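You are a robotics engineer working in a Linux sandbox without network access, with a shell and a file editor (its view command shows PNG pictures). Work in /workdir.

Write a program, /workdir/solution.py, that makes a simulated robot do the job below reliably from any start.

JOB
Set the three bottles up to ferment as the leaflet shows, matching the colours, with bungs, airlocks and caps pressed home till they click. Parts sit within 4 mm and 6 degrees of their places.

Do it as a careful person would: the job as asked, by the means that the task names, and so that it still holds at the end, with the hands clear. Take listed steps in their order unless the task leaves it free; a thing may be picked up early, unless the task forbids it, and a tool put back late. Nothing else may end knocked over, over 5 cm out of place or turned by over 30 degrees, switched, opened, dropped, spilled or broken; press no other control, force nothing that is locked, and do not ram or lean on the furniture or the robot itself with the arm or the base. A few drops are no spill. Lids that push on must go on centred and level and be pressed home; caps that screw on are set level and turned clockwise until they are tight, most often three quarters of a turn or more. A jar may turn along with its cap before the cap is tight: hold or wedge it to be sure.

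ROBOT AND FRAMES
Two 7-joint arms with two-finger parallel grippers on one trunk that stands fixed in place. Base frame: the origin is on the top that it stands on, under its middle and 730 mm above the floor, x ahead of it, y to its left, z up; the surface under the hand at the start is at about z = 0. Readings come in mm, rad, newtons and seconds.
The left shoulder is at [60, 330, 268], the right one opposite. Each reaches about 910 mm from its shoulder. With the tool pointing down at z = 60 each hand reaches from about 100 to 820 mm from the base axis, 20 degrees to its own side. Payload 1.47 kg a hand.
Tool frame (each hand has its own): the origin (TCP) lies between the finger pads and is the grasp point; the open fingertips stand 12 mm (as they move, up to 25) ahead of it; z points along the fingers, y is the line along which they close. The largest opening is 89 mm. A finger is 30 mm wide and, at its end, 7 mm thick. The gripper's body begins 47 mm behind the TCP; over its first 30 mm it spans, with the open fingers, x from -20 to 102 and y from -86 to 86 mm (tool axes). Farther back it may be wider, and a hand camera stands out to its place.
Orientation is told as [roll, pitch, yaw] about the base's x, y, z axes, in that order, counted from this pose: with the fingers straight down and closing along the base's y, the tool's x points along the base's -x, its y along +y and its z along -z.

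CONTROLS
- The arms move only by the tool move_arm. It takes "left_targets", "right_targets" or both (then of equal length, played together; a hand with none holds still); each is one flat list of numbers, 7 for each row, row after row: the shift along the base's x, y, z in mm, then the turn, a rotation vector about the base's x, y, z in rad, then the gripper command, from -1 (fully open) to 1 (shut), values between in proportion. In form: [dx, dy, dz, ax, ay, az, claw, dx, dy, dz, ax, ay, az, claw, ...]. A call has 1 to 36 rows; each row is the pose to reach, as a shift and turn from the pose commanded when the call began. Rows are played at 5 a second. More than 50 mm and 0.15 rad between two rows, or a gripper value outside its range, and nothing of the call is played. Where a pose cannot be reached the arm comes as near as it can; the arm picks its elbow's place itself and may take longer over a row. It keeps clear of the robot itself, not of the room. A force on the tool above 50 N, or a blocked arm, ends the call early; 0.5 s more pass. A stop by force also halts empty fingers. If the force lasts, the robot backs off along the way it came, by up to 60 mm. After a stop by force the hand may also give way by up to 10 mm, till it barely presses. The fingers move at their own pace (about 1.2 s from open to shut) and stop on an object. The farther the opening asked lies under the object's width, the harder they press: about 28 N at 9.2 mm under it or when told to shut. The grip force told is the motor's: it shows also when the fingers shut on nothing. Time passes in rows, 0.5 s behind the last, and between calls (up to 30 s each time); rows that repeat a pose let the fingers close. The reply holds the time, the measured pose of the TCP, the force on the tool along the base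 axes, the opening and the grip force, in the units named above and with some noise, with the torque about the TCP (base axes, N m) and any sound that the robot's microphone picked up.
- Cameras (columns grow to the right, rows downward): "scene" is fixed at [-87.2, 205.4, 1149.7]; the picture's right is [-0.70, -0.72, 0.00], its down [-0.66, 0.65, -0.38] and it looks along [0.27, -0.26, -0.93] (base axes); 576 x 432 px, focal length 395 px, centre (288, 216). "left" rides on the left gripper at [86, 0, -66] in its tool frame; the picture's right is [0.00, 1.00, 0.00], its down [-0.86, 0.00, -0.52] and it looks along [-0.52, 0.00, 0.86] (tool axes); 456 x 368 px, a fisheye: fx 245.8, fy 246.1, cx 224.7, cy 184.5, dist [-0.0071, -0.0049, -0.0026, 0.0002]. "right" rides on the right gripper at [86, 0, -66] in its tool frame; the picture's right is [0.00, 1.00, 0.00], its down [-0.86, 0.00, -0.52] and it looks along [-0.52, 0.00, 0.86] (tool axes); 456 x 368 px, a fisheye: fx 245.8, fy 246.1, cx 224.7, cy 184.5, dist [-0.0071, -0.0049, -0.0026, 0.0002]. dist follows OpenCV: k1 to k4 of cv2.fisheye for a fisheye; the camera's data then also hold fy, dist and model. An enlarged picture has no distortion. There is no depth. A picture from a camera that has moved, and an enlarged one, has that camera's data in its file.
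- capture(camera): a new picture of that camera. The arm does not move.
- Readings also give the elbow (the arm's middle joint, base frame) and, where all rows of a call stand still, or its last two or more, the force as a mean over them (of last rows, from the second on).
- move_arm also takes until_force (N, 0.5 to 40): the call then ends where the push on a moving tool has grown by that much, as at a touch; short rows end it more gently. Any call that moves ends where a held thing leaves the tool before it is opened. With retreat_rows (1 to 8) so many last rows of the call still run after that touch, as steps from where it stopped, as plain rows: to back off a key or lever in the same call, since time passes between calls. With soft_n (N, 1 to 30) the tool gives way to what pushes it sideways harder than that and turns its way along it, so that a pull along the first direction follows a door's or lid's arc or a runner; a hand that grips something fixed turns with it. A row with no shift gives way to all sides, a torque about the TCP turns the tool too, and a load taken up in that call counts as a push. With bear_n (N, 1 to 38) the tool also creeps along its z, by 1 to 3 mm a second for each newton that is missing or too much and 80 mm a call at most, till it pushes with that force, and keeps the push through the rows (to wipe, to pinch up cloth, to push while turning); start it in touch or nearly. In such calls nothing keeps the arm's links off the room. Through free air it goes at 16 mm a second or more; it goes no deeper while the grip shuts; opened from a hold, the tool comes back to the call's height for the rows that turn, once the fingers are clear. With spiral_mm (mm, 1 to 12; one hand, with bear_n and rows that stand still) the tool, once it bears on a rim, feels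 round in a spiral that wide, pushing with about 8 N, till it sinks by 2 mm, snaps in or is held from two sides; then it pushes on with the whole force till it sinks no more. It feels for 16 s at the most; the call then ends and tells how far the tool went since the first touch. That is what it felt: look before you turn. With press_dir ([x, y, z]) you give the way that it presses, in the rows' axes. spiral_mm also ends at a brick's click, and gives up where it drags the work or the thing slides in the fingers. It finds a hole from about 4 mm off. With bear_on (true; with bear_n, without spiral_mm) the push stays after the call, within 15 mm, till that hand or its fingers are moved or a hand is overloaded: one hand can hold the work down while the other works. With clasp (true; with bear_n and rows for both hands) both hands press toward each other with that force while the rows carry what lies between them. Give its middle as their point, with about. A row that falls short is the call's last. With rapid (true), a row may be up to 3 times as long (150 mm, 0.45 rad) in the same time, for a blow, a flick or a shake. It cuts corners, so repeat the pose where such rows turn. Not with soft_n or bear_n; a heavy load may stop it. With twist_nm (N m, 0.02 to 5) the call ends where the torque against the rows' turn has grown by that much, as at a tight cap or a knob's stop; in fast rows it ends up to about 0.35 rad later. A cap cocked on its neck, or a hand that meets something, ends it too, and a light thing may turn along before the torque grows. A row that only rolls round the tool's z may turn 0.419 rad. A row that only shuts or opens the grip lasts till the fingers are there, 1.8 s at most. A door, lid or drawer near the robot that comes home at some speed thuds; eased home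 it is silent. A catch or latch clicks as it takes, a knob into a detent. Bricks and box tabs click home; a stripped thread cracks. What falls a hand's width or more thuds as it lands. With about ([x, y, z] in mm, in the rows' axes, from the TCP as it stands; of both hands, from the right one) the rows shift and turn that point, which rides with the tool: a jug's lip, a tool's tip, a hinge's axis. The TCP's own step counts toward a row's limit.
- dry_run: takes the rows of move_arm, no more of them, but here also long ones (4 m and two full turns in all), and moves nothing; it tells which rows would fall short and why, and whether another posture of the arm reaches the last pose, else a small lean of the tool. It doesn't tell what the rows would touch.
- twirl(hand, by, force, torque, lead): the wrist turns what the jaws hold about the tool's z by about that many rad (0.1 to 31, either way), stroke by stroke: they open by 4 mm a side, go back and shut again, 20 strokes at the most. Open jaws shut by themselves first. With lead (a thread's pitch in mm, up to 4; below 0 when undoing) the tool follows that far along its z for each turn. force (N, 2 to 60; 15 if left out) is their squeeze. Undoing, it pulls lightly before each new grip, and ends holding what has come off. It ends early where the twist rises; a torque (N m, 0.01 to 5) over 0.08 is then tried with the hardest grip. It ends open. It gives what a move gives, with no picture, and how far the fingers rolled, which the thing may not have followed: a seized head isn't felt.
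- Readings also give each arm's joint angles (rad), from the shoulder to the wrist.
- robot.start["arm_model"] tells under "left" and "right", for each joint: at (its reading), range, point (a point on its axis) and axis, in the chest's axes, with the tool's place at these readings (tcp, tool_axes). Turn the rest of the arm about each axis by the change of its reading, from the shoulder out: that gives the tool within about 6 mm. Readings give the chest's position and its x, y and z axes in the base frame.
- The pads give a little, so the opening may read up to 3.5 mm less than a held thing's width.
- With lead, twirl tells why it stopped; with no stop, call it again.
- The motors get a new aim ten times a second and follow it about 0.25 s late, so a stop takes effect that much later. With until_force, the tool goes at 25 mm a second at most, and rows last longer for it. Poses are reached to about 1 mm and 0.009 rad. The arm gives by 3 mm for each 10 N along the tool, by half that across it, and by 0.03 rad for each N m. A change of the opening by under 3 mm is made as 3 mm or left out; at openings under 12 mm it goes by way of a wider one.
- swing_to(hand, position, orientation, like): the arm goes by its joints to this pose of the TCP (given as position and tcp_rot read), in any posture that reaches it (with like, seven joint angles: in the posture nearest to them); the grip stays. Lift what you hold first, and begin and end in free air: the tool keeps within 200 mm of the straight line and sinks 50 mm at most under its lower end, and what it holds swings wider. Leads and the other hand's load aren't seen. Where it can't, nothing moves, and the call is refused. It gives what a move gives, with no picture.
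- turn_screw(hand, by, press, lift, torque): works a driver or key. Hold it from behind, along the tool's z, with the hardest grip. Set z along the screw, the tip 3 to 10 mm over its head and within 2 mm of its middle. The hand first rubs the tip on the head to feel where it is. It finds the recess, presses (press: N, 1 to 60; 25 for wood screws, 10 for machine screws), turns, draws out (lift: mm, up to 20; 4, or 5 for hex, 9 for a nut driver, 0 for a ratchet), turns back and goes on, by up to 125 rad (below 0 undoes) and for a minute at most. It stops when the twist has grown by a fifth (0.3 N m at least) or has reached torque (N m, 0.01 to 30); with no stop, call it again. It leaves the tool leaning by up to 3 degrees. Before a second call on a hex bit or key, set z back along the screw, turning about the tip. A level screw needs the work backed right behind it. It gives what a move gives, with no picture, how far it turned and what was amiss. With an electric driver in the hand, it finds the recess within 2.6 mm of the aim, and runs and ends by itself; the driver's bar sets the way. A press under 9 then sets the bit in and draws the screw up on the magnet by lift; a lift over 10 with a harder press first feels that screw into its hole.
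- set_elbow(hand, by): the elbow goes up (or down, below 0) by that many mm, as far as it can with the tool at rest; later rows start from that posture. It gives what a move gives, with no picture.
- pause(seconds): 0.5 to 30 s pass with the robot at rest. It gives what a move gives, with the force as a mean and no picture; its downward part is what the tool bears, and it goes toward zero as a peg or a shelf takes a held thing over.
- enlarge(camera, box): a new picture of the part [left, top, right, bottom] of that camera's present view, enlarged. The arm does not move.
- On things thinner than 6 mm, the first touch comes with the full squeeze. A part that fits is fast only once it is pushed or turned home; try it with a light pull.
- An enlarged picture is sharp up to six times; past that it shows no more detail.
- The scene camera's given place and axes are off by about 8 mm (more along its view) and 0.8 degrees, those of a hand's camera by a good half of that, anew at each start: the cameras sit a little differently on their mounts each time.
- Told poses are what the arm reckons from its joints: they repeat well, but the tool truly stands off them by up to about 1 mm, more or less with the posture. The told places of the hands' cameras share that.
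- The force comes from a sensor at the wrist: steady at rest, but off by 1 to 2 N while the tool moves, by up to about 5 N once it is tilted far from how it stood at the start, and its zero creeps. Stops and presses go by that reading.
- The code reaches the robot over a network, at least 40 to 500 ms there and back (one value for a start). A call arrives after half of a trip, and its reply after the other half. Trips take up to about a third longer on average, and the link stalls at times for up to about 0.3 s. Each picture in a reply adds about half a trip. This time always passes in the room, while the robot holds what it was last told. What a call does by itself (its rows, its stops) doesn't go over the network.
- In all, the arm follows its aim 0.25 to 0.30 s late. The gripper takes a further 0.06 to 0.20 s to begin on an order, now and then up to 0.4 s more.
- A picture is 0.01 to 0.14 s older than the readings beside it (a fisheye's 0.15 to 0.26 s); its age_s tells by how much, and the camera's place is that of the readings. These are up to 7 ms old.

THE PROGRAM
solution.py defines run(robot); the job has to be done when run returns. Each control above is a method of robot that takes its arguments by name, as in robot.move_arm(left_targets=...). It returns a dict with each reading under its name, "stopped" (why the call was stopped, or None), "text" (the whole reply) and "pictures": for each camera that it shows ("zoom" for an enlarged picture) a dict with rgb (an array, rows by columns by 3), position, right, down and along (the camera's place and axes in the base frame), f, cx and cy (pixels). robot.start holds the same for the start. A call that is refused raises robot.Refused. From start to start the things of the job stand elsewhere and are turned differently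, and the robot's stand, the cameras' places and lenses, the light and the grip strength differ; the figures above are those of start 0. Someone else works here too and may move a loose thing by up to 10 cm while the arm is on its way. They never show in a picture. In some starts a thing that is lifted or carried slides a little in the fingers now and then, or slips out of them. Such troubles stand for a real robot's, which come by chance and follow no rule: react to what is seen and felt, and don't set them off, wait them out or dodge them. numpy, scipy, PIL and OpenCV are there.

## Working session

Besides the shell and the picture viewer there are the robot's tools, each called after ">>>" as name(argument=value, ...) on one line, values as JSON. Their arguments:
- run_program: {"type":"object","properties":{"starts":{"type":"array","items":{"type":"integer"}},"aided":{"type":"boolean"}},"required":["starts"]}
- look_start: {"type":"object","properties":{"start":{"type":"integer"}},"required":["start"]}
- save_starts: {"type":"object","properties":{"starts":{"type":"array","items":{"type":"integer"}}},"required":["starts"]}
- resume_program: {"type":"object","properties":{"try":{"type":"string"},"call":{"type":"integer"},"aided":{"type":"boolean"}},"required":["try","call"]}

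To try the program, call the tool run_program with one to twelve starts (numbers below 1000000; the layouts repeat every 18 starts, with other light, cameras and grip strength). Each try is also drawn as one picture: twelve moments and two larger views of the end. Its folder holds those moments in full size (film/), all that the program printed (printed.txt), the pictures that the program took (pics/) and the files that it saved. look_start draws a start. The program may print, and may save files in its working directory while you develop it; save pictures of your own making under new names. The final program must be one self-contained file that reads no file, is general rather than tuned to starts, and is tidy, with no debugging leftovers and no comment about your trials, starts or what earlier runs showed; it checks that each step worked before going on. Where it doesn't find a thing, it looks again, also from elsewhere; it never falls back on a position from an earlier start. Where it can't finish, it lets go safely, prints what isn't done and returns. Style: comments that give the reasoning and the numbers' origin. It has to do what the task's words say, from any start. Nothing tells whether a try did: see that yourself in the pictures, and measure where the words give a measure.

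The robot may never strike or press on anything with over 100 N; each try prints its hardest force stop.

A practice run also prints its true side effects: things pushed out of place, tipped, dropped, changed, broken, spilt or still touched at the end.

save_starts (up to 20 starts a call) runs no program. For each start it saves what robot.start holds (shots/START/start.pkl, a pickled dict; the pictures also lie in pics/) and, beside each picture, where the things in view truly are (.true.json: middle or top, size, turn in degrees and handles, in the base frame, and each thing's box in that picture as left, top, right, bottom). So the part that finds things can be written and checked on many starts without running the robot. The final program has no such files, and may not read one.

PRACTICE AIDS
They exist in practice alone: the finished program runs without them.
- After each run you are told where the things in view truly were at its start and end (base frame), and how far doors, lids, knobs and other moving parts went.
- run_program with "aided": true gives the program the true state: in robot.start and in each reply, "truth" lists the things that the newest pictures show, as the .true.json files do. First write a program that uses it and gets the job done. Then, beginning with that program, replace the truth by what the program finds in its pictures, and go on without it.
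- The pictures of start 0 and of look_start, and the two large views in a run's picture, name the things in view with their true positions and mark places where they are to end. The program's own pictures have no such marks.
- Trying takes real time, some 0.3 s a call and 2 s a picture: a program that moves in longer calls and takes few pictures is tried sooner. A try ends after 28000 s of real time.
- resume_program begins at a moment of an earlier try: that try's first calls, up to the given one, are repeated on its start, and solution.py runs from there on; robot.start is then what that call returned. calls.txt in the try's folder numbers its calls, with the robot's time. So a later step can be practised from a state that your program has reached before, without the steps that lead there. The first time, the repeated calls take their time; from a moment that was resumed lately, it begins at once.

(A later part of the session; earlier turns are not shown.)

```bash
cd /workdir; cat src/c_view.py
```

```text
# ---------------------------------------------------------------------------- pictures

# Hue, its spread (degrees) and the least saturation of each colour, once the picture has
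# been divided by the grey of the bare top.
HUES = {"purple": (288, 22, 0.25), "yellow": (46, 9, 0.5), "green": (116, 24, 0.25),
        "red": (6, 8, 0.3), "blue": (209, 14, 0.25), "wood": (24, 8, 0.35),
        "plum": (338, 22, 0.15), "cider": (40, 7, 0.35), "gooseberry": (79, 14, 0.28)}
FAR = 1e4
COARSE = 4  # pixels to a cell of a picture's map of what hides what


def ramp(value, low, high):
    return np.clip((value - low) / (high - low), 0, 1)


def sample(image, pixels):
    """An image's values at many places, interpolated."""
    flat = np.float32(pixels).reshape(-1, 2)
    padded = np.zeros((-(-len(flat) // 1024) * 1024 or 1024, 2), np.float32)
    padded[:len(flat)] = flat
    out = cv2.remap(image, padded.reshape(-1, 1024, 2), None, cv2.INTER_LINEAR,
                    borderMode=cv2.BORDER_REPLICATE)
    return out.reshape(len(padded), -1)[:len(flat)].reshape(pixels.shape[:-1] + image.shape[2:])


class View:
    """A picture of a hand's camera (a fisheye) or an enlarged part of one (a pinhole)."""

    def __init__(self, picture, arm, robot_balls=None):
        self.rgb, self.arm, self.robot_balls = picture["rgb"], arm, robot_balls
        self.size = np.array(self.rgb.shape[1::-1])
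        self.told_place = np.array(picture["position"], float)
        u, _, vt = np.linalg.svd(np.array([picture[k] for k in ("right", "down", "along")]).T)
        self.told_axes = u @ vt
        self.focal = np.array([picture["f"], picture.get("fy", picture["f"])])
        self.centre = np.array([picture["cx"], picture["cy"]]) - 0.5
        self.bend = [*picture["dist"][::-1], 1] if picture.get("model") == "fisheye" else None
        self.maps, self.depth = {}, None
        self.remount(arm.mount)

    def remount(self, mount):
        self.eye = self.told_place + self.told_axes @ mount[:3]
        self.axes = self.told_axes @ turn(mount[3:])

    def project(self, points):
        seen = (points - self.eye) @ self.axes
        if self.bend is None:
            return self.centre + self.focal * seen[..., :2] / np.maximum(seen[..., 2:], 1e-3)
        out = np.maximum(np.hypot(seen[..., :1], seen[..., 1:2]), 1e-9)
        angle = np.minimum(np.arctan2(out, seen[..., 2:]), 1.5)  # far outside the picture
        return self.centre + self.focal * seen[..., :2] / out * angle * np.polyval(self.bend,
                                                                                   angle ** 2)

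    def holds(self, pixels, border=0):
        return ((pixels >= border) & (pixels <= self.size - 1 - border)).all(-1)

    @cached_property
    def image(self):
        """The picture with the bare top at 1, which takes out the light's level and cast."""
        return cv2.GaussianBlur(np.float32(self.rgb / self.arm.grey), (0, 0), 0.8)

    @cached_property
    def grain(self):
        """The usual change of colour over two pixels, in the picture's middle."""
        middle = self.image[40:-40:2, 40:-40]
        return np.median(length(middle[:, 2:] - middle[:, :-2])) + 0.002

    def cue(self, name):
        """How much each pixel looks like this, from 0 to 1."""
        if name not in self.maps:
            hue, saturation, value = cv2.split(cv2.cvtColor(self.image, cv2.COLOR_RGB2HSV))
            if name == "light":
                self.maps[name] = self.image.min(2)
            elif name == "white":
                lightness = value / self.top_light(saturation, value)
                self.maps[name] = ramp(lightness, 1.05, 1.3) * ramp(saturation, 0.36, 0.2)
            else:
                middle, spread, least = HUES[name]
                off = np.abs((hue - middle + 180) % 360 - 180)
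                self.maps[name] = (ramp(off, 1.4 * spread, 0.8 * spread)
                                   * ramp(saturation, 0.6 * least, 1.2 * least))
        return self.maps[name]

    def top_light(self, saturation, value):
        """The brightness of the bare top round each pixel; it varies by a third over the top."""
        saturation, value = saturation[::COARSE, ::COARSE], value[::COARSE, ::COARSE]
        blur = min(50 * self.focal[0] / self.eye[2] / COARSE, 40)  # 50 mm on the top
        bare = np.float32((saturation < 0.14) & (value > 0.6) & (self.depth > FAR / 2))
        light = value
        for _ in range(4):  # white things count less in each round
            light = ((cv2.GaussianBlur(np.minimum(value, 1.08 * light) * bare, (0, 0), blur) + 0.002)
                     / (cv2.GaussianBlur(bare, (0, 0), blur) + 0.002))
        return cv2.resize(light, tuple(self.size))

    def rays(self):
        """The direction of each cell of COARSE pixels."""
        cells = np.dstack(np.meshgrid(*[np.arange(0, n, COARSE) for n in self.size]))
        flat = (cells - self.centre) / self.focal
        out = np.maximum(np.linalg.norm(flat, axis=2, keepdims=True), 1e-9)
        angle = np.arctan(out) if self.bend is None else out / np.polyval(self.bend, out ** 2)
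        return np.dstack([flat / out * np.sin(angle), np.cos(angle)]) @ self.axes.T

    def screen(self, balls, boxes=()):
        """Note how far each ray gets before it meets the robot or one of these things."""
        rays = np.float32(self.rays())
        balls = np.vstack([self.robot_balls, *balls])
        offsets, radii = balls[:, :3] - self.eye, balls[:, 3] + np.minimum(balls[:, 4], 6)
        distances = np.linalg.norm(offsets, axis=1)
        self.depth = np.full(rays.shape[:2], FAR, np.float32)
        self.maps.pop("white", None)
        for offset, radius, distance in zip(np.float32(offsets), radii, distances):
            if distance > radius + 18:  # nearer ones are the camera's own housing
                self.depth[(rays @ offset > np.sqrt(distance ** 2 - radius ** 2))
                           & (self.depth > distance)] = distance
        for box in boxes:
            start, way = (self.eye - box.centre) @ box.axes, rays @ box.axes + 1e-9
            sides = np.stack([(-start - box.half) / way, (-start + box.half) / way])
            near, far = sides.min(0).max(2), sides.max(0).min(2)
            self.depth = np.float32(np.where((near < far) & (near > 0),
                                             np.minimum(near, self.depth), self.depth))
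        if self.bend is not None:  # the fisheye's corners are black
            self.depth[rays @ self.axes[:, 2] < np.cos(58 * DEGREE)] = 0

    def shows(self, points, pixels, beyond=0):
        """Which points lie in the picture with nothing before them, nor so far beyond."""
        shown = self.holds(pixels, 4)
        if self.depth is not None:
            column, row = np.int32(pixels[shown] / COARSE + 0.5).T
            distance = np.linalg.norm(points[shown] - self.eye, axis=-1)
            shown[shown] = self.depth[row, column] > distance + beyond
        return shown

    def edges(self, points, normals, cue, reach):
        """Look for an edge within reach (mm) across each point of an outline.

        Gives the edge's pixel, the picture's direction across it divided by the pixels per
        mm, and a weight from 0 (no edge) to 1.
        """
        pixels = self.project(points)
        tangents = unit(np.cross(normals, points - self.eye))
        along = unit(self.project(points + 0.1 * tangents) - pixels)
        across = along[:, ::-1] * [1, -1]
        scale = np.sum((self.project(points + 0.1 * normals) - pixels) * across, 1) * 10
        across, scale = across * np.sign(scale)[:, None], np.maximum(np.abs(scale), 1e-3)
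        half = int(np.ceil(reach * np.median(scale))) + 4
        offsets = np.arange(-half, half + 1)
        line = pixels[:, None] + across[:, None] * offsets[:, None]
        colours = sum(sample(self.image, line + along[:, None] * a) for a in (-1.5, 0, 1.5)) / 3
        strength = np.linalg.norm(colours[:, 4:-2] - colours[:, 2:-4], axis=2)
        if cue == "white":
            light = colours.min(2)
            strength = np.maximum(light[:, 2:-4] - light[:, 4:-2], 0)
        elif cue != "glass":  # a change of colour counts only where the thing's own colour ends
            own = sample(self.cue(cue), line)
            strength = strength * np.maximum(own[:, :-6] - own[:, 6:], 0)
        offsets = offsets[3:-3]
        best = np.argmax(strength * np.exp(-(offsets / half) ** 2), 1).clip(1, len(offsets) - 2)
        left, peak, right = (strength[np.arange(len(points)), best + k] for k in (-1, 0, 1))
        fine = np.clip((left - right) / np.minimum(2 * (left - 2 * peak + right), -1e-9), -0.5, 0.5)
        # Grain alone peaks at twice its median; the faintest edges of glass reach four times.
        weight = ramp(peak / self.grain, 2.2, 5) if cue == "glass" else ramp(peak, 0, 0.08)
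        return pixels + across * (offsets[best] + fine)[:, None], across / scale[:, None], weight


def top_grey(views):
    """The colour of the bare top: the median over the middle of the work place."""
    x, y = grid(np.arange(150, 600, 10), np.arange(-350, 550, 10))
    colours = []
    for view in views:
        pixels = view.project(np.column_stack([x, y, 0 * x]))
        colours.append(sample(view.rgb, pixels[view.holds(pixels, 40)]))
    return np.median(np.vstack(colours), 0)


def adjust(misses, weights, state, spread, tolerance):
    """One robust Gauss-Newton step; the state is drawn to 0 with the given spreads."""
    miss = misses(state)
    slope = np.column_stack([(misses(state + 1e-3 * step) - miss) * 1e3
                             for step in np.diag(spread)])
    change = np.zeros(len(state))
    for _ in range(6):
        weight = weights / (1 + ((miss + slope @ change) / tolerance) ** 2) ** 2
        change = np.linalg.solve(slope.T @ (slope * weight[:, None]) + np.eye(len(state)),
                                 -slope.T @ (weight * miss) - state / spread)
    return state + change * spread


def sight_outline(part, view, reach, cue=None):
    """The part's outline in its own frame, and the edges that the view shows along it."""
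    axes = axes_round(part.axis)
    gap = max(1.5, 1.5 * np.linalg.norm(view.eye - part.middle) / view.focal[0])
    points, normals = part.kind.shape.outline((view.eye - part.origin) @ axes, gap)
    points, normals = part.origin + points @ axes.T, normals @ axes.T
    shown = view.shows(points, view.project(points))
    if shown.sum() < 5:
        return None
    return (points[shown], *view.edges(points[shown], normals[shown], cue or part.kind.rim, reach))


def fit(part, views, shift, twist=0.0, reaches=(4, 2, 1), cue=None, axes=np.eye(3)):
    """Move a part so that its outline lies on the edges in the views.

    shift (mm) and twist (rad) tell how far off it may be along and round the given axes.
    Gives the part, and the share of its outline that lies on an edge.
    """
    spread = np.concatenate([np.ones(3) * shift, np.ones(3) * twist]) + 1e-6
    state, middle = np.zeros(6), part.middle

    def misses(state):
        rotation, centre = turn(axes @ state[3:]), middle + axes @ state[:3]
        return np.concatenate([np.sum((view.project(centre + arms @ rotation.T) - pixels) * across, 1)
                               for view, arms, pixels, across, _ in seen])

    for reach in reaches:
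        now, seen = part.moved(axes @ state[:3], axes @ state[3:]), []
        for view in views:
            if sighting := sight_outline(now, view, reach, cue):
                seen.append((view, (sighting[0] - now.middle) @ turn(axes @ state[3:]), *sighting[1:]))
        if not seen:
            return part, 0.0
        weights = np.concatenate([s[-1] for s in seen])
        # Half a pixel is as near as an edge can be told; the model's own error is 0.3 mm.
        pixel = np.linalg.norm(np.vstack([s[3] for s in seen]), axis=1)
        state = adjust(misses, weights, state, spread, np.maximum(0.3 + pixel / 2, reach / 3))
    support = np.mean(weights / (1 + (misses(state) / (0.6 + pixel / 2)) ** 4))
    return part.moved(axes @ state[:3], axes @ state[3:]), support


def fit_mount(views, ring):
    """Fit the camera's mount and a ring's place to views from several sides and heights.

    Gives the mount, and the median distance of the edges from the outline.
    """
    start = views[0].arm.mount

    def misses(state):
        for view in views:
            view.remount(start + state[:6])
        return np.concatenate([np.sum((view.project(points + state[6:]) - pixels) * across, 1)
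                               for view, points, pixels, across, _ in seen])

    spread = np.array([5] * 3 + [DEGREE] * 3 + [8, 8, 0.01])
    state = np.zeros(len(spread))
    for reach in (10, 8, 6, 4, 3, 2, 1, 1):
        seen = []
        for view in views:
            view.remount(start + state[:6])
            if sighting := sight_outline(ring.moved(state[6:]), view, reach):
                seen.append((view, sighting[0] - state[6:], *sighting[1:]))
        weights = np.concatenate([s[-1] for s in seen])
        state = adjust(misses, weights, state, spread, max(0.25, reach / 4))
    return start + state[:6], np.median(np.abs(misses(state))[weights > 0.5])
```

```bash
cd /workdir; cat src/d_arm.py src/e_world.py
```

```text
# ---------------------------------------------------------------------------- the arms

FULL_OPENING = 89.0
REST_AXES = np.diag([-1.0, 1.0, -1.0])  # the tool's axes at roll = pitch = yaw = 0


def fingertip(opening):
    """How far the tips stand ahead of the TCP: 12 when open, more as the 55 mm links swing."""
    return np.sqrt(55 ** 2 - (opening / 2 - 9) ** 2) - 30


def balls_in_box(low, high, radius, margin):
    """Balls (x, y, z, radius, margin) that fill the skin of a box."""
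    spans = [np.linspace(a + radius, b - radius, int(np.ceil((b - a) / radius / 1.6 - 0.25)))
             if b - a > 2 * radius else np.array([(a + b) / 2]) for a, b in zip(low, high)]
    centres = np.column_stack(grid(*spans))
    skin = ((centres == centres.min(0)) | (centres == centres.max(0))).any(1)
    return [(*centre, radius, margin) for centre in centres[skin]]


def balls_on_line(start, end, radius, margin):
    count = int(np.linalg.norm(np.subtract(end, start)) / radius) + 2
    return [(*centre, radius, margin) for centre in np.linspace(start, end, count)]


# The margin that each ball wants round it grows with the distance from the fingertips,
# as does the error of its place. Housing, plug, camera and wrist, in the tool frame:
HAND_BODY = np.array(
    balls_in_box((-21, -50, -110), (30, 50, -47), 13, 7)
    + balls_in_box((-34, -46, -150), (36, 46, -100), 17, 8)
    + balls_in_box((-56, -17, -116), (-30, 17, -79), 10, 7)
    + balls_in_box((76, -15, -89), (106, 15, -55), 10, 6)
    + balls_on_line((40, 0, -112), (85, 0, -85), 11, 6)
    + balls_on_line((0, 0, -160), (0, 0, -255), 43, 10))
# A finger from its pad's tip: a plate 30 wide and 7 thick, a boss behind it, and the links.
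FINGER = np.array(
    balls_in_box((-15, 0, -37), (15, 7, 0), 3.5, 1)
    + balls_on_line((0, 7, -16), (0, 9, -40), 7, 1.5)
    + balls_on_line((0, 16, -42), (0, 38, -74), 11, 4))


def finger_balls(opening):
    """Both fingers at one opening, or at each of many."""
    shift = np.stack(np.broadcast_arrays(0, opening / 2, fingertip(opening), 0, 0), -1)
    one = FINGER + shift[..., None, :]
    return np.concatenate([one, one * [1, -1, 1, 1, 1]], -2)


def hand_balls(opening):
    return np.vstack([finger_balls(opening), HAND_BODY])


def carried(balls, position, axes):
    """Balls of the tool frame at many poses: an array (pose, ball, 5)."""
    out = np.array(np.broadcast_to(balls, (len(position), *balls.shape[-2:])))
    out[..., :3] = position[:, None] + balls[..., :3] @ np.swapaxes(axes, 1, 2)
    return out


class Chain:
    """The kinematics of one arm, from the model that the robot tells, for many postures."""

    def __init__(self, start, hand):
        model = start["arm_model"][hand]
        chest, axes = np.array(start["chest position"]), np.array(start["chest axes"])
        self.zero = np.array(model["at"])
        self.limits = np.array(model["range"])
        self.points = chest + np.array(model["point"]) @ axes
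        self.directions = unit(np.array(model["axis"]) @ axes)
        self.tcp = chest + np.array(model["tcp"]) @ axes
        self.axes = (np.array(model["tool_axes"]) @ axes).T
        self.shoulder = self.points[0]
        self.foot = self.shoulder * [1, 1, 0]

    def forward(self, q):
        """TCP, tool axes, and each joint's point and direction."""
        rotation, shift = np.tile(np.eye(3), (len(q), 1, 1)), np.zeros((len(q), 3))
        points, directions = [], []
        for point, direction, angle in zip(self.points, self.directions, (q - self.zero).T):
            points.append(rotation @ point + shift)
            directions.append(rotation @ direction)
            rotation = rotation @ turn(angle[:, None] * direction)
            shift = points[-1] - rotation @ point
        return (rotation @ self.tcp + shift, rotation @ self.axes,
                np.stack(points, 1), np.stack(directions, 1))

    def _improve(self, q, position, axes, free, spin):
        """One damped least-squares step; 300 mm of shift count as much as 1 rad."""
        tcp, now, points, directions = self.forward(q)
        rolls, z = directions, now[:, None, :, 2]
        if spin:
            miss = turn_between(now, axes)
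        else:
            miss = np.cross(now[..., 2], axes[..., 2])
            rolls = directions - z * np.sum(directions * z, -1, keepdims=True)
        miss = np.hstack([(position - tcp) / 300, miss])
        slope = np.concatenate([np.cross(directions, tcp[:, None] - points) / 300, rolls], 2)
        slope = slope * np.array(free)[:, None]
        gram = np.swapaxes(slope, 1, 2) @ slope + 3e-4 * np.eye(6)
        step = (slope @ np.linalg.solve(gram, miss[..., None]))[..., 0]
        step /= np.maximum(1, np.abs(step).max(1, keepdims=True) / 0.4)
        return q + step, np.linalg.norm(miss, axis=1) < 0.005

    def solve(self, position, axes):
        """The postures with the elbow straight up (third joint at 0), and which are valid."""
        wrist = position - 250 * axes[..., 2] - self.shoulder
        q = np.tile([0.0, 0.0, 0.0, 2.0, 0.0, 1.1, 0.0], (len(position), 1))
        q[:, 0] = heading_of(wrist) * np.sign(self.directions[0, 2])
        for _ in range(18):
            q, reached = self._improve(q, position, axes, [1, 1, 0, 1, 1, 1, 0], False)
        _, now, _, directions = self.forward(q)
        q[:, 6] = np.sum(turn_between(now, axes) * directions[:, 6], 1)
        q[:, 4] = wrap(q[:, 4])
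        return q, reached & self.allows(q)

    def follow(self, q, position, axes):
        """The postures after a short straight move: the arm changes its joints least."""
        for _ in range(5):
            q, reached = self._improve(q, position, axes, [1] * 7, True)
        return q, reached & self.allows(q)

    def allows(self, q):
        """Clear of the joints' limits, and of full stretch, which the elbow has at 0.35 rad."""
        inside = (q > self.limits[:, 0] + 0.1) & (q < self.limits[:, 1] - 0.1)
        return inside.all(1) & (q[:, 3] > 0.7)

    def strain(self, q):
        """A cost for postures near those bounds, where corrections may no longer fit in."""
        slack = np.minimum(q - self.limits[:, 0], self.limits[:, 1] - q).min(1)
        return 6 * np.maximum(0.45 - slack, 0) + 6 * np.maximum(1.2 - q[:, 3], 0)

    def link_balls(self, q):
        """Upper arm, forearm and wrist: an array (posture, ball, 5).

        The links are about 46 mm in radius, and step aside at the shoulder, the elbow and
        the wrist, along those joints' axes.
        """
        _, _, points, directions = self.forward(q)
        mirror = np.sign(self.directions[0, 2])
        shoulder, top, elbow, wrist, flange = (points[:, i] for i in (0, 2, 3, 4, 6))
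        upper, fore = directions[:, 2] * mirror, directions[:, 4] * mirror
        aside = [directions[:, i] * mirror * step for i, step in ((1, 85), (3, -80), (5, -68))]
        corners = [shoulder, shoulder + aside[0], shoulder + aside[0] + 110 * upper,
                   top - 130 * upper, top - 40 * upper, elbow, elbow + aside[1],
                   wrist - 280 * fore + aside[1], wrist - 260 * fore, wrist - 180 * fore,
                   wrist - 110 * fore, wrist - 70 * fore + aside[2], wrist + aside[2], wrist,
                   flange]
        centres = [c for a, b in zip(corners, corners[1:]) for c in (a, (a + b) / 2)]
        return np.dstack([np.stack(centres, 1), np.tile([48.0, 12.0], (len(q), len(centres), 1))])


class Link:
    """The robot, with its last readings and the sounds heard since they were last cleared."""

    def __init__(self, robot):
        self.robot, self.readings, self.sounds = robot, dict(robot.start), []

    def call(self, control, **arguments):
        try:
            reply = getattr(self.robot, control)(**arguments)
        except self.robot.Refused as refusal:
            raise Mishap(f"{control} was refused: {refusal}") from None
        self.readings.update(reply)
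        if reply.get("heard"):
            self.sounds.append(str(reply["heard"]))
        return reply

    def clicked(self):
        return any(word in sound for sound in self.sounds for word in ("snap", "click"))


class Arm:
    """One arm with its hand and camera.

    Rows count from the commanded pose, round which the measured one plays by 0.6 mm, so
    the commanded pose is kept here.
    """

    def __init__(self, link, name):
        self.link, self.name = link, name
        self.chain = Chain(link.robot.start, name)
        self.position, self.axes = self.measured()
        self.asked_opening = FULL_OPENING
        self.mount = np.zeros(6)  # the camera's error: shift and turn in its own axes
        self.grey = None          # the colour of the bare top in this camera
        self.load = None          # the part in the fingers, in the tool frame
        self.parked = None        # the posture in which it waits for the other arm
        self.way_out = None       # the height from which it has come down to a place
        self.still = False
        self.first_picture, self.first_pose = link.robot.start["pictures"][name], self.measured()

    def reading(self, key):
        return np.array(self.link.readings[f"{self.name}_{key}"], float)

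    @property
    def posture(self):
        return self.reading("joint angles")

    @property
    def opening(self):
        return float(self.reading("width"))

    def measured(self):
        rotation = Rotation.from_euler("xyz", self.reading("tcp_rot")).as_matrix()
        return self.reading("position"), rotation @ REST_AXES

    def carried(self):
        """The load in the base frame."""
        return self.load.out_of(*self.measured())

    def camera(self):
        """The data that a picture taken now would come with."""
        (position, axes), (first_position, first_axes) = self.measured(), self.first_pose
        rotation, first = axes @ first_axes.T, self.first_picture
        return {**first, **{key: rotation @ first[key] for key in ("right", "down", "along")},
                "position": position + rotation @ (first["position"] - first_position)}

    def rows(self, position, axes, step, hold):
        shift, twist = position - self.position, turn_between(self.axes, axes)
        count = int(max(np.linalg.norm(shift) / step, np.linalg.norm(twist) / 0.13)) + 1
        claw = float(np.clip(1 - 2 * self.asked_opening / FULL_OPENING, -1, 1))
        shares = [(i + 1) / count for i in range(count)] + [1] * hold
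        return [float(v) for share in shares for v in (*shift * share, *twist * share, claw)]

    def move(self, position, axes=None, step=40, hold=0, until_force=None):
        """Go straight to a pose. With until_force, tells whether it ended at a touch."""
        axes = self.axes if axes is None else axes
        step = max(step, length(position - self.position) / 32)  # 36 rows at most
        arguments = {f"{self.name}_targets": self.rows(position, axes, step, hold)}
        if until_force:
            arguments["until_force"] = until_force
        touched = self.arrive(self.link.call("move_arm", **arguments), position, axes, until_force)
        self.still = hold > 1 and not touched
        return touched

    def arrive(self, reply, position, axes, guarded=False):
        """Where the tool stops or falls short, the commanded pose is the one that it got to."""
        there, its_axes = self.measured()
        short = length(there - position) > 10 or length(turn_between(its_axes, axes)) > 0.1
        self.position, self.axes = (there, its_axes) if reply["stopped"] or short else (position, axes)
        self.still = False
        if reply["stopped"] and not guarded:
            raise Mishap(str(reply["stopped"]).split(";")[0])
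        if short and not reply["stopped"]:
            raise Mishap(f"the {self.name} arm fell short of a pose")
        return bool(reply["stopped"])

    def settle(self):
        """Let the arm be still for longer than a picture's age."""
        if not self.still:
            self.move(self.position, hold=0)
            self.still = True

    def set_opening(self, opening):
        if opening != self.asked_opening:
            self.asked_opening = opening
            self.move(self.position)

    def swing(self, q, halvings=2):
        """Go to a posture by the joints, which leaves no doubt about elbow and wrist.

        A swing that is refused as too wide is made in halves.
        """
        position, axes = (a[0] for a in self.chain.forward(q[None])[:2])
        angles = Rotation.from_matrix(axes @ REST_AXES).as_euler("xyz")
        try:
            reply = self.link.call("swing_to", hand=self.name, position=position.tolist(),
                                   orientation=angles.tolist(), like=q.tolist())
        except Mishap:
            if not halvings:
                raise
            self.swing((self.posture + q) / 2, halvings - 1)
            self.swing(q, halvings - 1)
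        else:
            self.arrive(reply, position, axes)

    def balls(self):
        """The whole arm as it stands, without its load."""
        position, axes = self.measured()
        hand = carried(hand_balls(self.opening), position[None], axes[None])
        return np.vstack([hand[0], self.chain.link_balls(self.posture[None])[0]])


# ---------------------------------------------------------------------------- clearance

# Room beyond the margins of the balls: what a swing needs, as its path is only known to a
# few mm, what it should have, and beyond what more is of no use.
ENOUGH, AMPLE, ROOMY = 6.0, 15.0, 30.0
JOINT_WEIGHTS = np.array([1, 1, 1, 0.8, 0.5, 0.5, 0.25])  # by how far each joint moves the hand


@dataclass
class Box:
    centre: np.ndarray
    half: tuple
    axes: np.ndarray = field(default_factory=lambda: np.eye(3))

    def distance(self, points):
        out = np.abs((points - self.centre) @ self.axes) - self.half
        deepest = np.maximum(np.maximum(out[..., 0], out[..., 1]), out[..., 2])
        return length(np.maximum(out, 0)) + np.minimum(deepest, 0)


@dataclass
class Drum:
    """A cylinder, or with a bore a tube."""
    centre: np.ndarray
    axis: np.ndarray
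    radius: float
    half: float
    bore: float = -np.inf

    def distance(self, points):
        offset = points - self.centre
        along = offset @ self.axis
        out = np.sqrt(np.maximum(length(offset) ** 2 - along ** 2, 0))
        out, along = np.maximum(out - self.radius, self.bore - out), np.abs(along) - self.half
        return np.where((out > 0) & (along > 0), np.sqrt(out ** 2 + along ** 2), np.maximum(out, along))


@dataclass
class Ball:
    centre: np.ndarray
    radius: float

    def distance(self, points):
        return length(points - self.centre) - self.radius


def column(place, radius, low, high, bore=-np.inf):
    return Drum(np.array([place[0], place[1], (low + high) / 2]), UP, radius, (high - low) / 2, bore)


def slab(top):
    """Everything under a height."""
    return Box(UP * (top - 500), (5000, 5000, 500))


def drums_of(parts):
    return [Drum(part.at((low + high) / 2), part.axis, radius, (high - low) / 2)
            for part in parts for radius, low, high in part.kind.drums]


def clearance(balls, obstacles):
    """For each pose of an array (pose, ball, 5), the least room beyond the wanted margins."""
    room = np.full(len(balls), ROOMY)
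    for first in range(0, balls.shape[1], 26):  # neighbours are ruled out together
        bunch = balls[:, first:first + 26]
        centres, need = bunch[..., :3], bunch[..., 3] + bunch[..., 4]
        middle = centres.mean(1)
        extent = (length(centres - middle[:, None]) + need).max(1)
        for obstacle in obstacles:
            near = obstacle.distance(middle) - extent < room
            if near.any():
                room[near] = np.minimum(room[near],
                                        (obstacle.distance(centres[near]) - need[near]).min(1))
    return room


def robot_obstacles(arm, other, posture):
    """What of the robot is in an arm's way: mast, feet, and the other arm in this posture."""
    out = [Box(np.array([-30, 0, 75]), (75, 50, 75)), Box(np.array([-75, 0, 450]), (75, 40, 450))]
    for foot in (arm.chain.foot, other.chain.foot):
        out += [column(foot, 64, 0, 12), column(foot, 53, 0, 315)]
    hand = carried(np.array([(0, 0, -30, 90, 0), (70, 0, -75, 45, 0), (0, 0, -130, 65, 0),
                             (0, 0, -210, 50, 0)]), *other.chain.forward(posture[None])[:2])
    links = other.chain.link_balls(posture[None])
    return out + [Ball(ball[:3], ball[3] + 10) for ball in np.hstack([hand, links])[0]]


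def arm_balls(chain, q, balls):
    """The hand, given as balls, and the links at some postures: (posture, ball, 5)."""
    position, axes, _, _ = chain.forward(q)
    links = chain.link_balls(q)[:, 9:]  # from the elbow on: the rest rises from the foot
    return np.hstack([carried(balls, position, axes), links])


def polar_of(chain, q):
    """A posture as radius, bearing, height, heading against the bearing, and tilt."""
    position, axes = (a[0] for a in chain.forward(q[None])[:2])
    offset = position - chain.foot
    heading, tilt = heading_and_tilt(axes)
    bearing = heading_of(offset)
    return np.array([np.hypot(*offset[:2]), bearing, offset[2], wrap(heading - bearing), tilt])


def solve_polar(chain, rows):
    radius, bearing, height, heading, tilt = np.atleast_2d(rows).T
    position = chain.foot + level(bearing) * radius[:, None] + np.outer(height, UP)
    return chain.solve(position, tool_axes(bearing + heading, tilt))


class Journey:
    """The search for postures that take an arm to a goal posture clear of obstacles."""

    def __init__(self, arm, goal, obstacles):
        self.chain, self.load, self.start, self.goal = arm.chain, arm.load, arm.posture, goal
        self.liquid = arm.load is not None and arm.load.kind.family == "bottle"
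        self.balls = hand_balls(max(arm.opening, arm.asked_opening))
        if arm.load:
            self.balls = np.vstack([self.balls, arm.load.balls(5)])
        ends = np.array([self.start, goal])
        self.polar = [polar_of(self.chain, q) for q in ends]
        self.poses = list(zip(*self.chain.forward(ends)[:2]))
        at_ends = arm_balls(self.chain, ends, self.balls)
        rooms = [(obstacle, clearance(at_ends, [obstacle])) for obstacle in obstacles]
        self.near = [(obstacle, room) for obstacle, room in rooms if room.min() < AMPLE + 2]
        self.far = [obstacle for obstacle, room in rooms if room.min() >= AMPLE + 2]

    def room(self, *stops):
        """The least room on the swings through these postures.

        A thing that is near at an end doesn't count while it recedes by 1 in 10 from there.
        """
        passed = np.vstack([np.linspace(a, b, int(np.abs(b - a).max() / 0.05) + 2)
                            for a, b in zip(stops, stops[1:])])
        position, axes, _, _ = self.chain.forward(passed)
        if self.liquid and (axes @ self.load.axis)[:, 2].min() < np.cos(20 * DEGREE):
            return -np.inf
        away = np.array([length((position - there)[:, :2]) + 100 * length(turn_between(its, axes))
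                         for there, its in self.poses])
        swept = arm_balls(self.chain, passed, self.balls)
        least = clearance(swept, self.far).min()
        for obstacle, at_ends in self.near:
            room = clearance(swept, [obstacle])
            least = room[room < (at_ends[:, None] - 2 + 0.1 * away).min(0)].min(initial=least)
        return least

    def plain_ways(self):
        """Ways round the arm's own foot, ever higher and nearer to it.

        The heading never passes 180 degrees against the bearing, where the last joint ends.
        """
        ways = [[]]
        for height, farthest in ((0, 900), (330, 560), (400, 520), (470, 470), (540, 400)):
            for keep in (1,) if self.liquid else (1, 0):
                raised = [np.array([np.clip(r, 240, farthest), bearing, max(z, height),
                                    np.clip(heading, -2.6, 2.6), tilt * keep])
                          for r, bearing, z, heading, tilt in self.polar]
                ways += [raised[:1], raised[1:], raised]
        for way in ways:
            rows = []
            for a, b in zip(self.polar[:1] + way, way + self.polar[1:]):
                # Short legs stay near the straight line, and keep a bottle in a tilted hand level.
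                rolls = abs(b[3] - a[3]) * (self.liquid and max(abs(a[4]), abs(b[4])) > 0.1)
                legs = int(max(abs(b[1] - a[1]) / 0.9, rolls / 0.8)) + 1
                rows += list(np.linspace(a, b, legs + 1)[1:])
            stops, valid = solve_polar(self.chain, rows)
            if valid[:-1].all():
                yield [*stops[:-1], self.goal]

    def winding_way(self, count=900):
        """Grow a tree from each end toward random postures till the two meet (RRT-connect)."""
        random = np.random.default_rng(0)
        shares = np.clip(random.uniform(-0.7, 1.7, (count, 5)), 0, 1)
        shares[::2] = shares[::2, :1]
        spread = np.array([90, 0.2, 0, 0.4, 0 if self.liquid else 0.15])
        rows = (self.polar[0] + shares * (self.polar[1] - self.polar[0])
                + random.uniform(0, 1, (count, 1)) * random.normal(0, spread, (count, 5)))
        rows[:, 2] += random.uniform(0, 1, count) * np.maximum(480 - rows[:, 2], 60)
        aims, valid = solve_polar(self.chain, rows)
        trees = [[[self.start]], [[self.goal]]]  # each branch is its postures from the root on
        for turn_number, aim in enumerate(aims[valid]):
            for tree in trees[::1 if turn_number % 2 else -1]:
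                branch = min(tree, key=lambda branch: length((branch[-1] - aim) * JOINT_WEIGHTS))
                steps = int(np.abs((aim - branch[-1]) * JOINT_WEIGHTS).max() / 0.15) + 1
                grown = len(tree)
                for q in np.linspace(branch[-1], aim, steps + 1)[1:]:
                    if self.room(branch[-1], q) < ENOUGH:
                        break
                    branch = branch + [q]
                    tree.append(branch)
                if len(tree) == grown:
                    break
                aim = branch[-1]
                if all(np.allclose(other[-1][-1], aim) for other in trees):
                    return self.shortened(trees[0][-1] + trees[1][-1][::-1])
        return None

    def shortened(self, stops):
        """The way without its start, and without the stops that one swing can pass over."""
        way = stops[:1]
        while len(stops) > 1:
            reach = next((k for k in range(len(stops) - 1, 1, -1)
                          if abs(stops[k][0] - stops[0][0]) < 0.9
                          and self.room(stops[0], stops[k]) >= ENOUGH), 1)
            stops = stops[reach:]
            way.append(stops[0])
        return way[1:]

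    def way(self):
        """The first plain way with ample room, else the best with enough, else a winding one."""
        best, best_room = None, ENOUGH
        for stops in self.plain_ways():
            room = self.room(self.start, *stops)
            if room >= AMPLE:
                return stops
            if room > best_room:
                best, best_room = stops, room
        return best or self.winding_way()
```

```bash
cd /workdir; cat src/f_find.py src/h_look.py
```

```text
# ---------------------------------------------------------------------------- finding

CELL = 3.0  # of the plan views, which cover all of the top that a hand can reach
PLAN_X, PLAN_Y = np.arange(-30, 800, CELL), np.arange(-780, 810, CELL)


def plane(xs, ys, height):
    x, y = np.meshgrid(xs, ys, indexing="ij")
    return np.dstack([x, y, np.full(x.shape, float(height))])


def stencil(reach, height=0):
    """The points of a square patch of a plan view round (0, 0)."""
    offsets = np.arange(-int(reach / CELL), int(reach / CELL) + 1) * CELL
    return plane(offsets, offsets, height)


def mean_under(image, mask):
    return cv2.filter2D(image, -1, np.float32(mask / mask.sum()))


def best_cell(score, height=0.0):
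    i, j = np.unravel_index(score.argmax(), score.shape)
    return score[i, j], np.array([PLAN_X[i], PLAN_Y[j], height])


class Plans:
    """Plan views: the mean of a cue over all pictures at each point of a level plane.

    A point inside a thing has the thing's colour from every side; a point that only lies
    before or behind it in one picture has not. Pixels of known things have no say.
    """

    def __init__(self, views):
        self.views, self.sights, self.maps = views, {}, {}

    def __call__(self, cue, height):
        height = 4 * round(height / 4)
        if height not in self.sights:
            points, self.sights[height] = plane(PLAN_X, PLAN_Y, height), []
            for view in self.views:
                # Beyond 55 degrees from the vertical too much stands in the way.
                steep = np.linalg.norm((points - view.eye)[..., :2], axis=2) < 1.4 * view.eye[2]
                pixels = view.project(points[steep])
                shown = view.shows(points[steep], pixels, 1000)
                steep[steep] = shown
                self.sights[height].append((steep, np.float16(pixels[shown])))
        if (cue, height) not in self.maps:
            total, count = np.zeros((2, len(PLAN_X), len(PLAN_Y)), np.float32)
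            for view, (shown, pixels) in zip(self.views, self.sights[height]):
                total[shown] += sample(view.cue(cue), pixels)
                count += shown
            self.maps[cue, height] = total / (count + 0.3)
        return self.maps[cue, height]


def find_rings(plans):
    """The three rings, as the best row of their colours at the tray's pitch."""
    band = np.abs(np.linalg.norm(stencil(45), axis=2) - 35) < 5
    purple, yellow, green = (mean_under(plans(colour, TRAY_TOP + 20), band) for colour in COLOURS)
    rows = []
    for step in level(np.arange(0, 360, 2) * DEGREE) * RING_PITCH:
        cells = np.round(step[:2] / CELL).astype(int)
        row = np.roll(purple, cells, (0, 1)) * yellow * np.roll(green, -cells, (0, 1))
        rows.append((*best_cell(row, TRAY_TOP + 1), step))
    score, middle, step = max(rows, key=lambda row: row[0])
    if score < 0.1 ** 3:
        raise Mishap("the tray's rings are not to be seen")
    return [Part(kind, middle + step * k) for kind, k in zip(RINGS, (-1, 0, 1))]


def find_rectangle(image, half, headings, counted, allowed=1):
    """Middle and axes of the rectangle whose border stands out best in a plan view."""
    points, found = stencil(np.hypot(*half) + 15), []
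    for heading in headings * DEGREE:
        axes = turn(UP * heading)
        distance = Box(np.zeros(3), (*half, 100), axes).distance(points)
        border = (np.abs(distance) < 12) & counted(points @ axes)
        score = mean_under(image, border & (distance < 0)) - mean_under(image, border & (distance > 0))
        found.append((*best_cell(score * allowed), axes))
    return max(found, key=lambda f: f[0])


class Bench:
    """What stands fixed: the top with its walls, the tray, the rack and the leaflet."""

    def __init__(self, rings, feet):
        self.rings, self.feet = rings, feet
        self.middle = rings[1].origin * [1, 1, 0]
        self.axes = turn(UP * (heading_of(rings[0].origin - rings[2].origin) - np.pi / 2))
        self.socket = Part(SOCKET, self.on_tray(0, -171, SOCKET_TOP))
        self.tray = Box(self.on_tray(0, -16, 9), (55, 180, 9), self.axes)
        # The tray is screwed to the top, whose far edge meets a wall; a second wall stands
        # 170 beyond its right edge.
        self.top = Box(self.middle + [-45, 0, 0], (445, 700, 500))
        self.walls = [Box(self.middle + [900, 0, 0], (500, 3000, 3000)),
                      Box(self.middle + [0, -1370, 0], (3000, 500, 3000))]
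        self.rack, self.pegs, self.leaflet = None, [], []

    def on_tray(self, *offset):
        return self.middle + self.axes @ offset

    def find_leaflet(self, plans):
        """An A3 board that leans back by 30 degrees on a base 193 deep; its foot shows."""
        ahead = plane(PLAN_X, PLAN_Y, 0)[..., 0] - self.middle[0]
        score, middle, axes = find_rectangle(plans("light", 8), (96, 210), np.arange(-30, 31, 1.5),
                                             lambda points: points[..., 0] < -60,
                                             (ahead > 165) & (ahead < 340))
        if score < 0.15:
            raise Mishap("the leaflet is not to be seen")
        lean = turn([0, 30 * DEGREE, 0])
        board = Part(LEAFLET, middle + axes @ [-96, 0, 7], axes @ lean[:, 2])
        board, _ = fit(board, plans.views, (8, 15, 0), (0, 0, 0.03), (24, 16, 8, 4, 2))
        axes = turn(UP * heading_of(board.axis))
        middle = board.origin + axes @ [96, 0, -7]
        self.leaflet = [Box(board.middle + axes @ lean @ [3, 0, 0], (4, 211, 150), axes @ lean),
                        Box(middle + UP * 4, (97, 211, 4), axes),
                        Box(middle + axes @ [45, 0, 100], (50, 200, 100), axes)]
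        return score

    def find_rack(self, plans):
        """A board 220 by 70 by 12 with four pegs, 26 wide and 38 high, at a pitch of 55."""
        image = plans("wood", 12) * (self.tray.distance(plane(PLAN_X, PLAN_Y, 12)) > 3)
        score, middle, axes = find_rectangle(image, (35, 110), np.arange(-90, 90, 2),
                                             lambda points: True)
        if score < 0.25:
            raise Mishap("the rack is not to be seen")
        self.rack = Box(middle + UP * 6, (36, 111, 6), axes)
        self.pegs = [middle + axes[:, 1] * y + UP * 12 for y in (-90, -30, 30, 90)]
        return score

    def free(self, points):
        """Which points of the top a loose part's middle can be over."""
        taken = [self.leaflet[1], Box(np.array([-30, 0, 0]), (60, 40, 9)),
                 *(column(foot, 62, -9, 9) for foot in self.feet)]
        return (self.top.distance(points) < -15) & np.all([t.distance(points) > 8 for t in taken], 0)

    def floor(self, point):
        """The height of what a thing at this place would stand on."""
        for board in (self.tray, self.rack):
            if board.distance(np.append(point[:2], board.centre[2])) < 0:
                return 2 * board.centre[2]
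        return 0.0

    def obstacles(self):
        return [slab(0), *self.walls, *self.leaflet, self.tray, self.rack,
                *drums_of([self.socket]),
                *(column(ring.origin, 38, 0, TRAY_TOP + 26, 32) for ring in self.rings),
                *(column(peg, 14, 0, 38) for peg in self.pegs)]


def resting(kind, axis, floor):
    """A part with this axis whose middle is over (0, 0) and that rests on this height."""
    shape = kind.shape
    height = shape.length / 2 if abs(axis[2]) > 0.5 else shape.radius
    return Part(kind, UP * (floor + height) - axis * shape.length / 2, axis)


def likeness(plans, part):
    """For each cell, how well the plan views show such a part there, and bare ground round it."""
    low, high = part.kind.showy
    showy = [replace(drum) for drum, (_, start, end) in zip(drums_of([part]), part.kind.drums)
             if start < high and end > low]
    heights = {round(part.at(low + share * (high - low))[2]) for share in (0.25, 0.5, 0.75)}
    scores = []
    for height in heights:
        points = stencil(part.kind.shape.radius + abs(part.axis[:2]).max() * 80 + 15, height)
        distance = np.min([drum.distance(points) for drum in showy], 0)
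        image = plans(part.kind.cue, height)
        scores.append(mean_under(image, distance < max(-2.5, distance.min() + 1))
                      - 0.7 * mean_under(image, (distance > 5) & (distance < 13)))
    return np.mean(scores, 0)


def measure(part, views, bench, reaches=(4, 2, 1)):
    """Fit a roughly known part. Gives it, and the share of its outline that is seen.

    A picture tells a distance poorly, so a lying part counts as flat on its ground unless
    it fits clearly better leaning on something.
    """
    if stands(part):
        return fit(part, views, (5, 5, 0.3), 0, reaches)
    flat = resting(part.kind, unit(part.axis * [1, 1, 0]), bench.floor(part.middle))
    flat, support = fit(flat.moved(part.middle * [1, 1, 0]), views, (5, 5, 0.3), (0, 0, 0.2), reaches)
    leaning, better = fit(part, views, (5, 5, 3), (0.1, 0.1, 0.2), reaches)
    ground = min(bench.floor(leaning.at(end)) for end in (0, part.kind.shape.length))
    if better > support + 0.08 and leaning.heights[0] > ground - 3:
        return leaning, better
    return flat, support


def nearest_views(views, part, count):
    """The views that show most of the part largest."""
    points = part.balls(0)[:, :3]

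    def worth(view):
        shown = view.shows(points, view.project(points)).mean()
        return shown ** 2 * view.focal[0] / np.linalg.norm(view.eye - part.middle)
    return sorted(views, key=worth, reverse=True)[:count]


def resting_ways(kind):
    """Groups of ways in which a part may rest; of each group the likeliest is tried at a place."""
    for floor in (0, 12) if kind is THERMOMETER else (0, TRAY_TOP):
        yield [resting(kind, UP, floor)]
        if kind.family in ("bung", "airlock"):
            yield [resting(kind, -UP, floor)]
        if kind.family != "bottle":
            headings = np.arange(0, 360, 10 if kind in SLENDER else 45) * DEGREE
            yield [resting(kind, axis, floor) for axis in level(headings)]


def find_parts(plans, bench, kind, count, known, missed):
    """Up to count parts of a kind, the surest first.

    The colour tells where to try, and the outline what is there. Less trust goes to a find
    like one that was missed before, when it was looked for from near.
    """
    groups = []
    for group in resting_ways(kind):
        scores = np.array([likeness(plans, part) for part in group])
        groups.append((group, scores.max(0), scores.argmax(0)))
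    points = plane(PLAN_X, PLAN_Y, 0)
    free, found = bench.free(points), []
    for _ in range(count + 5):
        score, place = best_cell(np.max([scores for _, scores, _ in groups], 0) * free)
        if score < 0.15 or sum(trust > 0.55 for trust, _ in found) >= count:
            break
        near, trials = free & (length(points - place) < 20), []
        for group, scores, which in groups:
            own_score, own_place = best_cell(scores * near)
            if own_score > 0.6 * score:
                part = group[which.flat[(scores * near).argmax()]].moved(own_place)
                trials += [part, flipped(part)] if len(group) > 1 else [part]
        fits = [measure(part, nearest_views(plans.views, part, 5), bench) for part in trials]
        trust, part = max(((support * plausibility(part, bench, missed), part)
                           for part, support in fits), key=lambda f: f[0])
        REPORT(kind, score, trust, part)
        if not any(overlap(part, other) for other in [*known, *(part for _, part in found)]):
            found.append((trust, part))
            flat = part.moved(-UP * part.middle[2])
            free &= np.min([drum.distance(points) for drum in drums_of([flat])], 0) > 6
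        free &= length(points - place) > 12
    found.sort(key=lambda f: -f[0])
    return [part for trust, part in found[:count] if trust > 0.3]


def REPORT(*a): pass


def confirm(part, views, bench, reaches):
    """Measure a part anew near its last place. Tells whether it is there."""
    found, support = measure(part, views, bench, reaches)
    if support > 0.3:
        part.origin, part.axis = found.origin, found.axis
    return support > 0.3


def flipped(part):
    """The part the other way round, with its thickest stretch where it was."""
    _, low, high = max(part.kind.drums, key=lambda drum: drum[0] * (drum[2] - drum[1]))
    return Part(part.kind, part.at(low + high), -part.axis)


def plausibility(part, bench, missed):
    """Less than 1 for a part that would be in the air or in a board, or has fallen over."""
    gap = part.heights[0] - bench.floor(part.middle)
    aloft = gap < -5 or gap > (20 if part.kind in SLENDER else 4)
    fallen = part.axis[2] < (-0.5 if part.kind is AIRLOCK else 0.9)
    misses = sum(other.kind is part.kind and length(other.middle - part.middle) < 12
                 and other.axis @ part.axis > 0.8 for other in missed)
    return (0.7 if aloft else 1) * (0.85 if fallen else 1) * 0.75 ** misses


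def overlap(a, b):
    """Whether two parts lie in each other by more than the error of a first sight."""
    return clearance(a.balls(-9)[None], drums_of([b]))[0] < 0


# ---------------------------------------------------------------------------- looking

# Poses round an arm's own foot as radius, bearing, height, heading and tilt (degrees), for
# the left arm; the right arm's are mirrored. The camera looks straight down at tilt 31 and
# back toward the foot at tilt 0. At 360 the hand clears everything on the top.
SURVEY = [(400, -60, 360, 0, 25), (340, -25, 370, 0, 31), (340, 5, 370, 0, 31),
          (330, 10, 370, 0, 0), (330, -20, 370, 0, 0), (350, -55, 370, 0, 0)]
OUTER_SURVEY = [(340, 40, 370, 0, 31), (330, 55, 370, 0, 0)]  # no wall stands on the left
ELSEWHERE = (40, -9, 0, 25, 0)
PARKED = {"left": (380, 60, 450, 0, 0), "right": (250, 35, 480, 0, 0)}
TUCKED = (250, 5, 480, 0, 0)  # for the right arm, while the wall's place is not known


def corners_round(parts, margin):
    """The corners of a box round each ball of these parts."""
    balls = np.vstack([part.balls(margin) for part in parts])
    signs = np.column_stack(grid([-1, 1], [-1, 1], [-1, 1]))
    return (balls[:, None, :3] + signs * (0.7 * balls[:, 3] + margin)[:, None, None]).reshape(-1, 3)


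class Surveyor:
    """The two arms as carriers of cameras, and the scene that they have seen."""

    def __init__(self, robot):
        self.link = Link(robot)
        self.arms = self.left, self.right = Arm(self.link, "left"), Arm(self.link, "right")
        for arm in self.arms:
            arm.parked = self.polar_posture(arm, PARKED[arm.name])
        self.scene = None
        # Till the top has been seen: anything up to the leaflet's height, and a near wall.
        self.feared = [slab(290), Box(np.array([0, -1060, 0]), (2000, 500, 2000))]

    def other(self, arm):
        return self.right if arm is self.left else self.left

    def obstacles(self, arm, without=None):
        other = self.other(arm)
        if self.scene is None:
            return self.feared + robot_obstacles(arm, other, other.posture)
        parts = [part for part in self.scene.parts() if part is not without]
        return self.scene.obstacles(arm, parts, other.posture)

    def polar_posture(self, arm, pose):
        mirror = 1 if arm is self.left else -1
        q, _ = solve_polar(arm.chain, np.multiply(pose, [1, mirror * DEGREE, 1, DEGREE, DEGREE]))
        return q[0]

    def hover(self, arm, point, height, heading):
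        """Go over a point with the fingers down; the heading (degrees) counts from outward."""
        offset = point - arm.chain.foot
        radius = np.clip(length(offset[:2]), 260, 560)
        q, _ = solve_polar(arm.chain, [radius, heading_of(offset), height, heading * DEGREE, 0])
        self.travel(arm, q[0])

    def travel(self, arm, goal):
        if np.abs(goal - arm.posture).max() < 0.05:
            return
        stops = Journey(arm, goal, self.obstacles(arm)).way()
        if stops is None and arm.position[2] < 300:  # nothing on the top overhangs
            arm.move(arm.position + UP * 80, until_force=8)
            stops = Journey(arm, goal, self.obstacles(arm)).way()
        if stops is None:
            raise Mishap(f"the {arm.name} arm has no clear way")
        for q in stops:
            arm.swing(q)

    def robot_balls(self):
        feet = [balls_on_line(foot + UP * 25, foot + UP * 280, 50, 6) + [(*foot, 64, 4)]
                for foot in (arm.chain.foot for arm in self.arms)]
        return np.vstack([self.left.balls(), self.right.balls(), *feet])

    def capture(self, arm):
        arm.settle()
        picture = self.link.call("capture", camera=arm.name)["pictures"][arm.name]
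        return View(picture, arm, self.robot_balls())

    def enlarge(self, arm, points):
        """An enlarged picture that takes in these points."""
        arm.settle()
        whole = View(arm.camera(), arm)
        pixels = whole.project(points)
        low = np.clip(np.floor(pixels.min(0)), 0, whole.size - 40)
        high = np.clip(np.ceil(pixels.max(0)), low + 40, whole.size)
        reply = self.link.call("enlarge", camera=arm.name, box=[int(v) for v in (*low, *high)])
        return View(reply["pictures"]["zoom"], arm, self.robot_balls())

    def sweep(self, arm, shift=0):
        """Pictures of an arm's half of the top; the shift gives other points of view."""
        views = []
        for pose in SURVEY + (OUTER_SURVEY if arm is self.left else []):
            self.travel(arm, self.polar_posture(arm, np.add(pose, np.multiply(shift, ELSEWHERE))))
            views.append(self.capture(arm))
        if arm.grey is None:
            arm.grey = top_grey(views)
        return views

    def calibrate(self, arm, rings):
        """Turn the hand over the nearest ring at two heights: only a true mount fits all views."""
        ring = min(rings, key=lambda ring: length(ring.origin - arm.chain.foot))
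        whole, close = [], []
        for height, headings in ((330, (-120, 0, 120)), (200, (150, 50, -50, -150))):
            for heading in headings:
                self.hover(arm, ring.origin, height, heading)
                whole.append(self.capture(arm))
                close.append(self.enlarge(arm, corners_round([ring], 22)))
        arm.mount, miss = fit_mount(close, ring)
        if miss > 0.5:
            raise Mishap(f"the {arm.name} camera could not be calibrated")
        return whole

    def first_survey(self, shift):
        """Calibrate both cameras and find what stands fixed. Gives the pictures."""
        for arm in self.arms:
            arm.move(arm.position + UP * max(0, 380 - arm.position[2]))
        self.travel(self.right, self.polar_posture(self.right, TUCKED))
        views = self.sweep(self.left, shift)
        for view in views:
            view.screen([])
        rings = find_rings(Plans(views))
        # Over the tray nothing is taller than a bottle; the leaflet stands behind it.
        self.feared[:1] = [slab(160), Box(rings[1].origin + [430, 0, 0], (300, 2000, 270))]
        views += self.calibrate(self.left, rings)
        self.travel(self.left, self.left.parked)
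        views += self.sweep(self.right, shift) + self.calibrate(self.right, rings)
        for view in views:
            view.remount(view.arm.mount)
            view.screen([])
        plans = Plans(views)
        rings = [fit(ring, nearest_views(views, ring, 8), (5, 5, 0))[0] for ring in find_rings(plans)]
        bench = Bench(rings, [arm.chain.foot for arm in self.arms])
        bench.find_leaflet(plans)
        bench.find_rack(plans)
        self.scene = Scene(self.arms, bench)
        return views

    def survey(self, shift):
        """Look at the whole top, and take stock of the parts anew."""
        if self.scene is None:
            views = self.first_survey(shift)
        else:
            views = []
            for arm in self.arms:
                self.travel(self.other(arm), self.other(arm).parked)
                views += self.sweep(arm, shift)
        self.take_stock(views)

    def take_stock(self, views):
        """Find the parts that are still wanted."""
        scene, found = self.scene, []
        wanted = [kind for step in scene.undone() for kind, _ in step]
        placed = sum(scene.stacks, [])
        # Bottles come first, since they hide much; the rings have the colours of the wines.
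        for kinds, alike in ((BOTTLES, scene.bench.rings),
                             ([*BUNGS, FLOAT, CAP, THERMOMETER, AIRLOCK], [])):
            for view in views:
                view.screen([part.balls(3) for part in placed + found + alike], scene.bench.leaflet)
            plans = Plans(views)
            for kind in kinds:
                if kind in wanted:
                    found += find_parts(plans, scene.bench, kind, wanted.count(kind),
                                        placed + found, scene.missed)
        scene.loose = found

    def screened(self, view, part, *more):
        """The view, with all that may hide this part noted in it."""
        others = [other for other in self.scene.parts() if other is not part]
        view.screen([other.balls(1) for other in (*others, *more)], self.scene.bench.leaflet)
        return view

    def review(self, view):
        """Make sure that the loose parts near the hand are where they were seen."""
        for part in self.scene.loose:
            if length((part.middle - view.arm.position)[:2]) < 230:
                points = part.balls(0)[:, :3]
                pixels = self.screened(view, part).project(points)
                if view.shows(points, pixels).all() and view.holds(pixels, 30).all():
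                    if not confirm(part, [view], self.scene.bench, (6, 3, 1.5)):
                        raise Mishap(f"the {part.kind.name} is not where it was")
```

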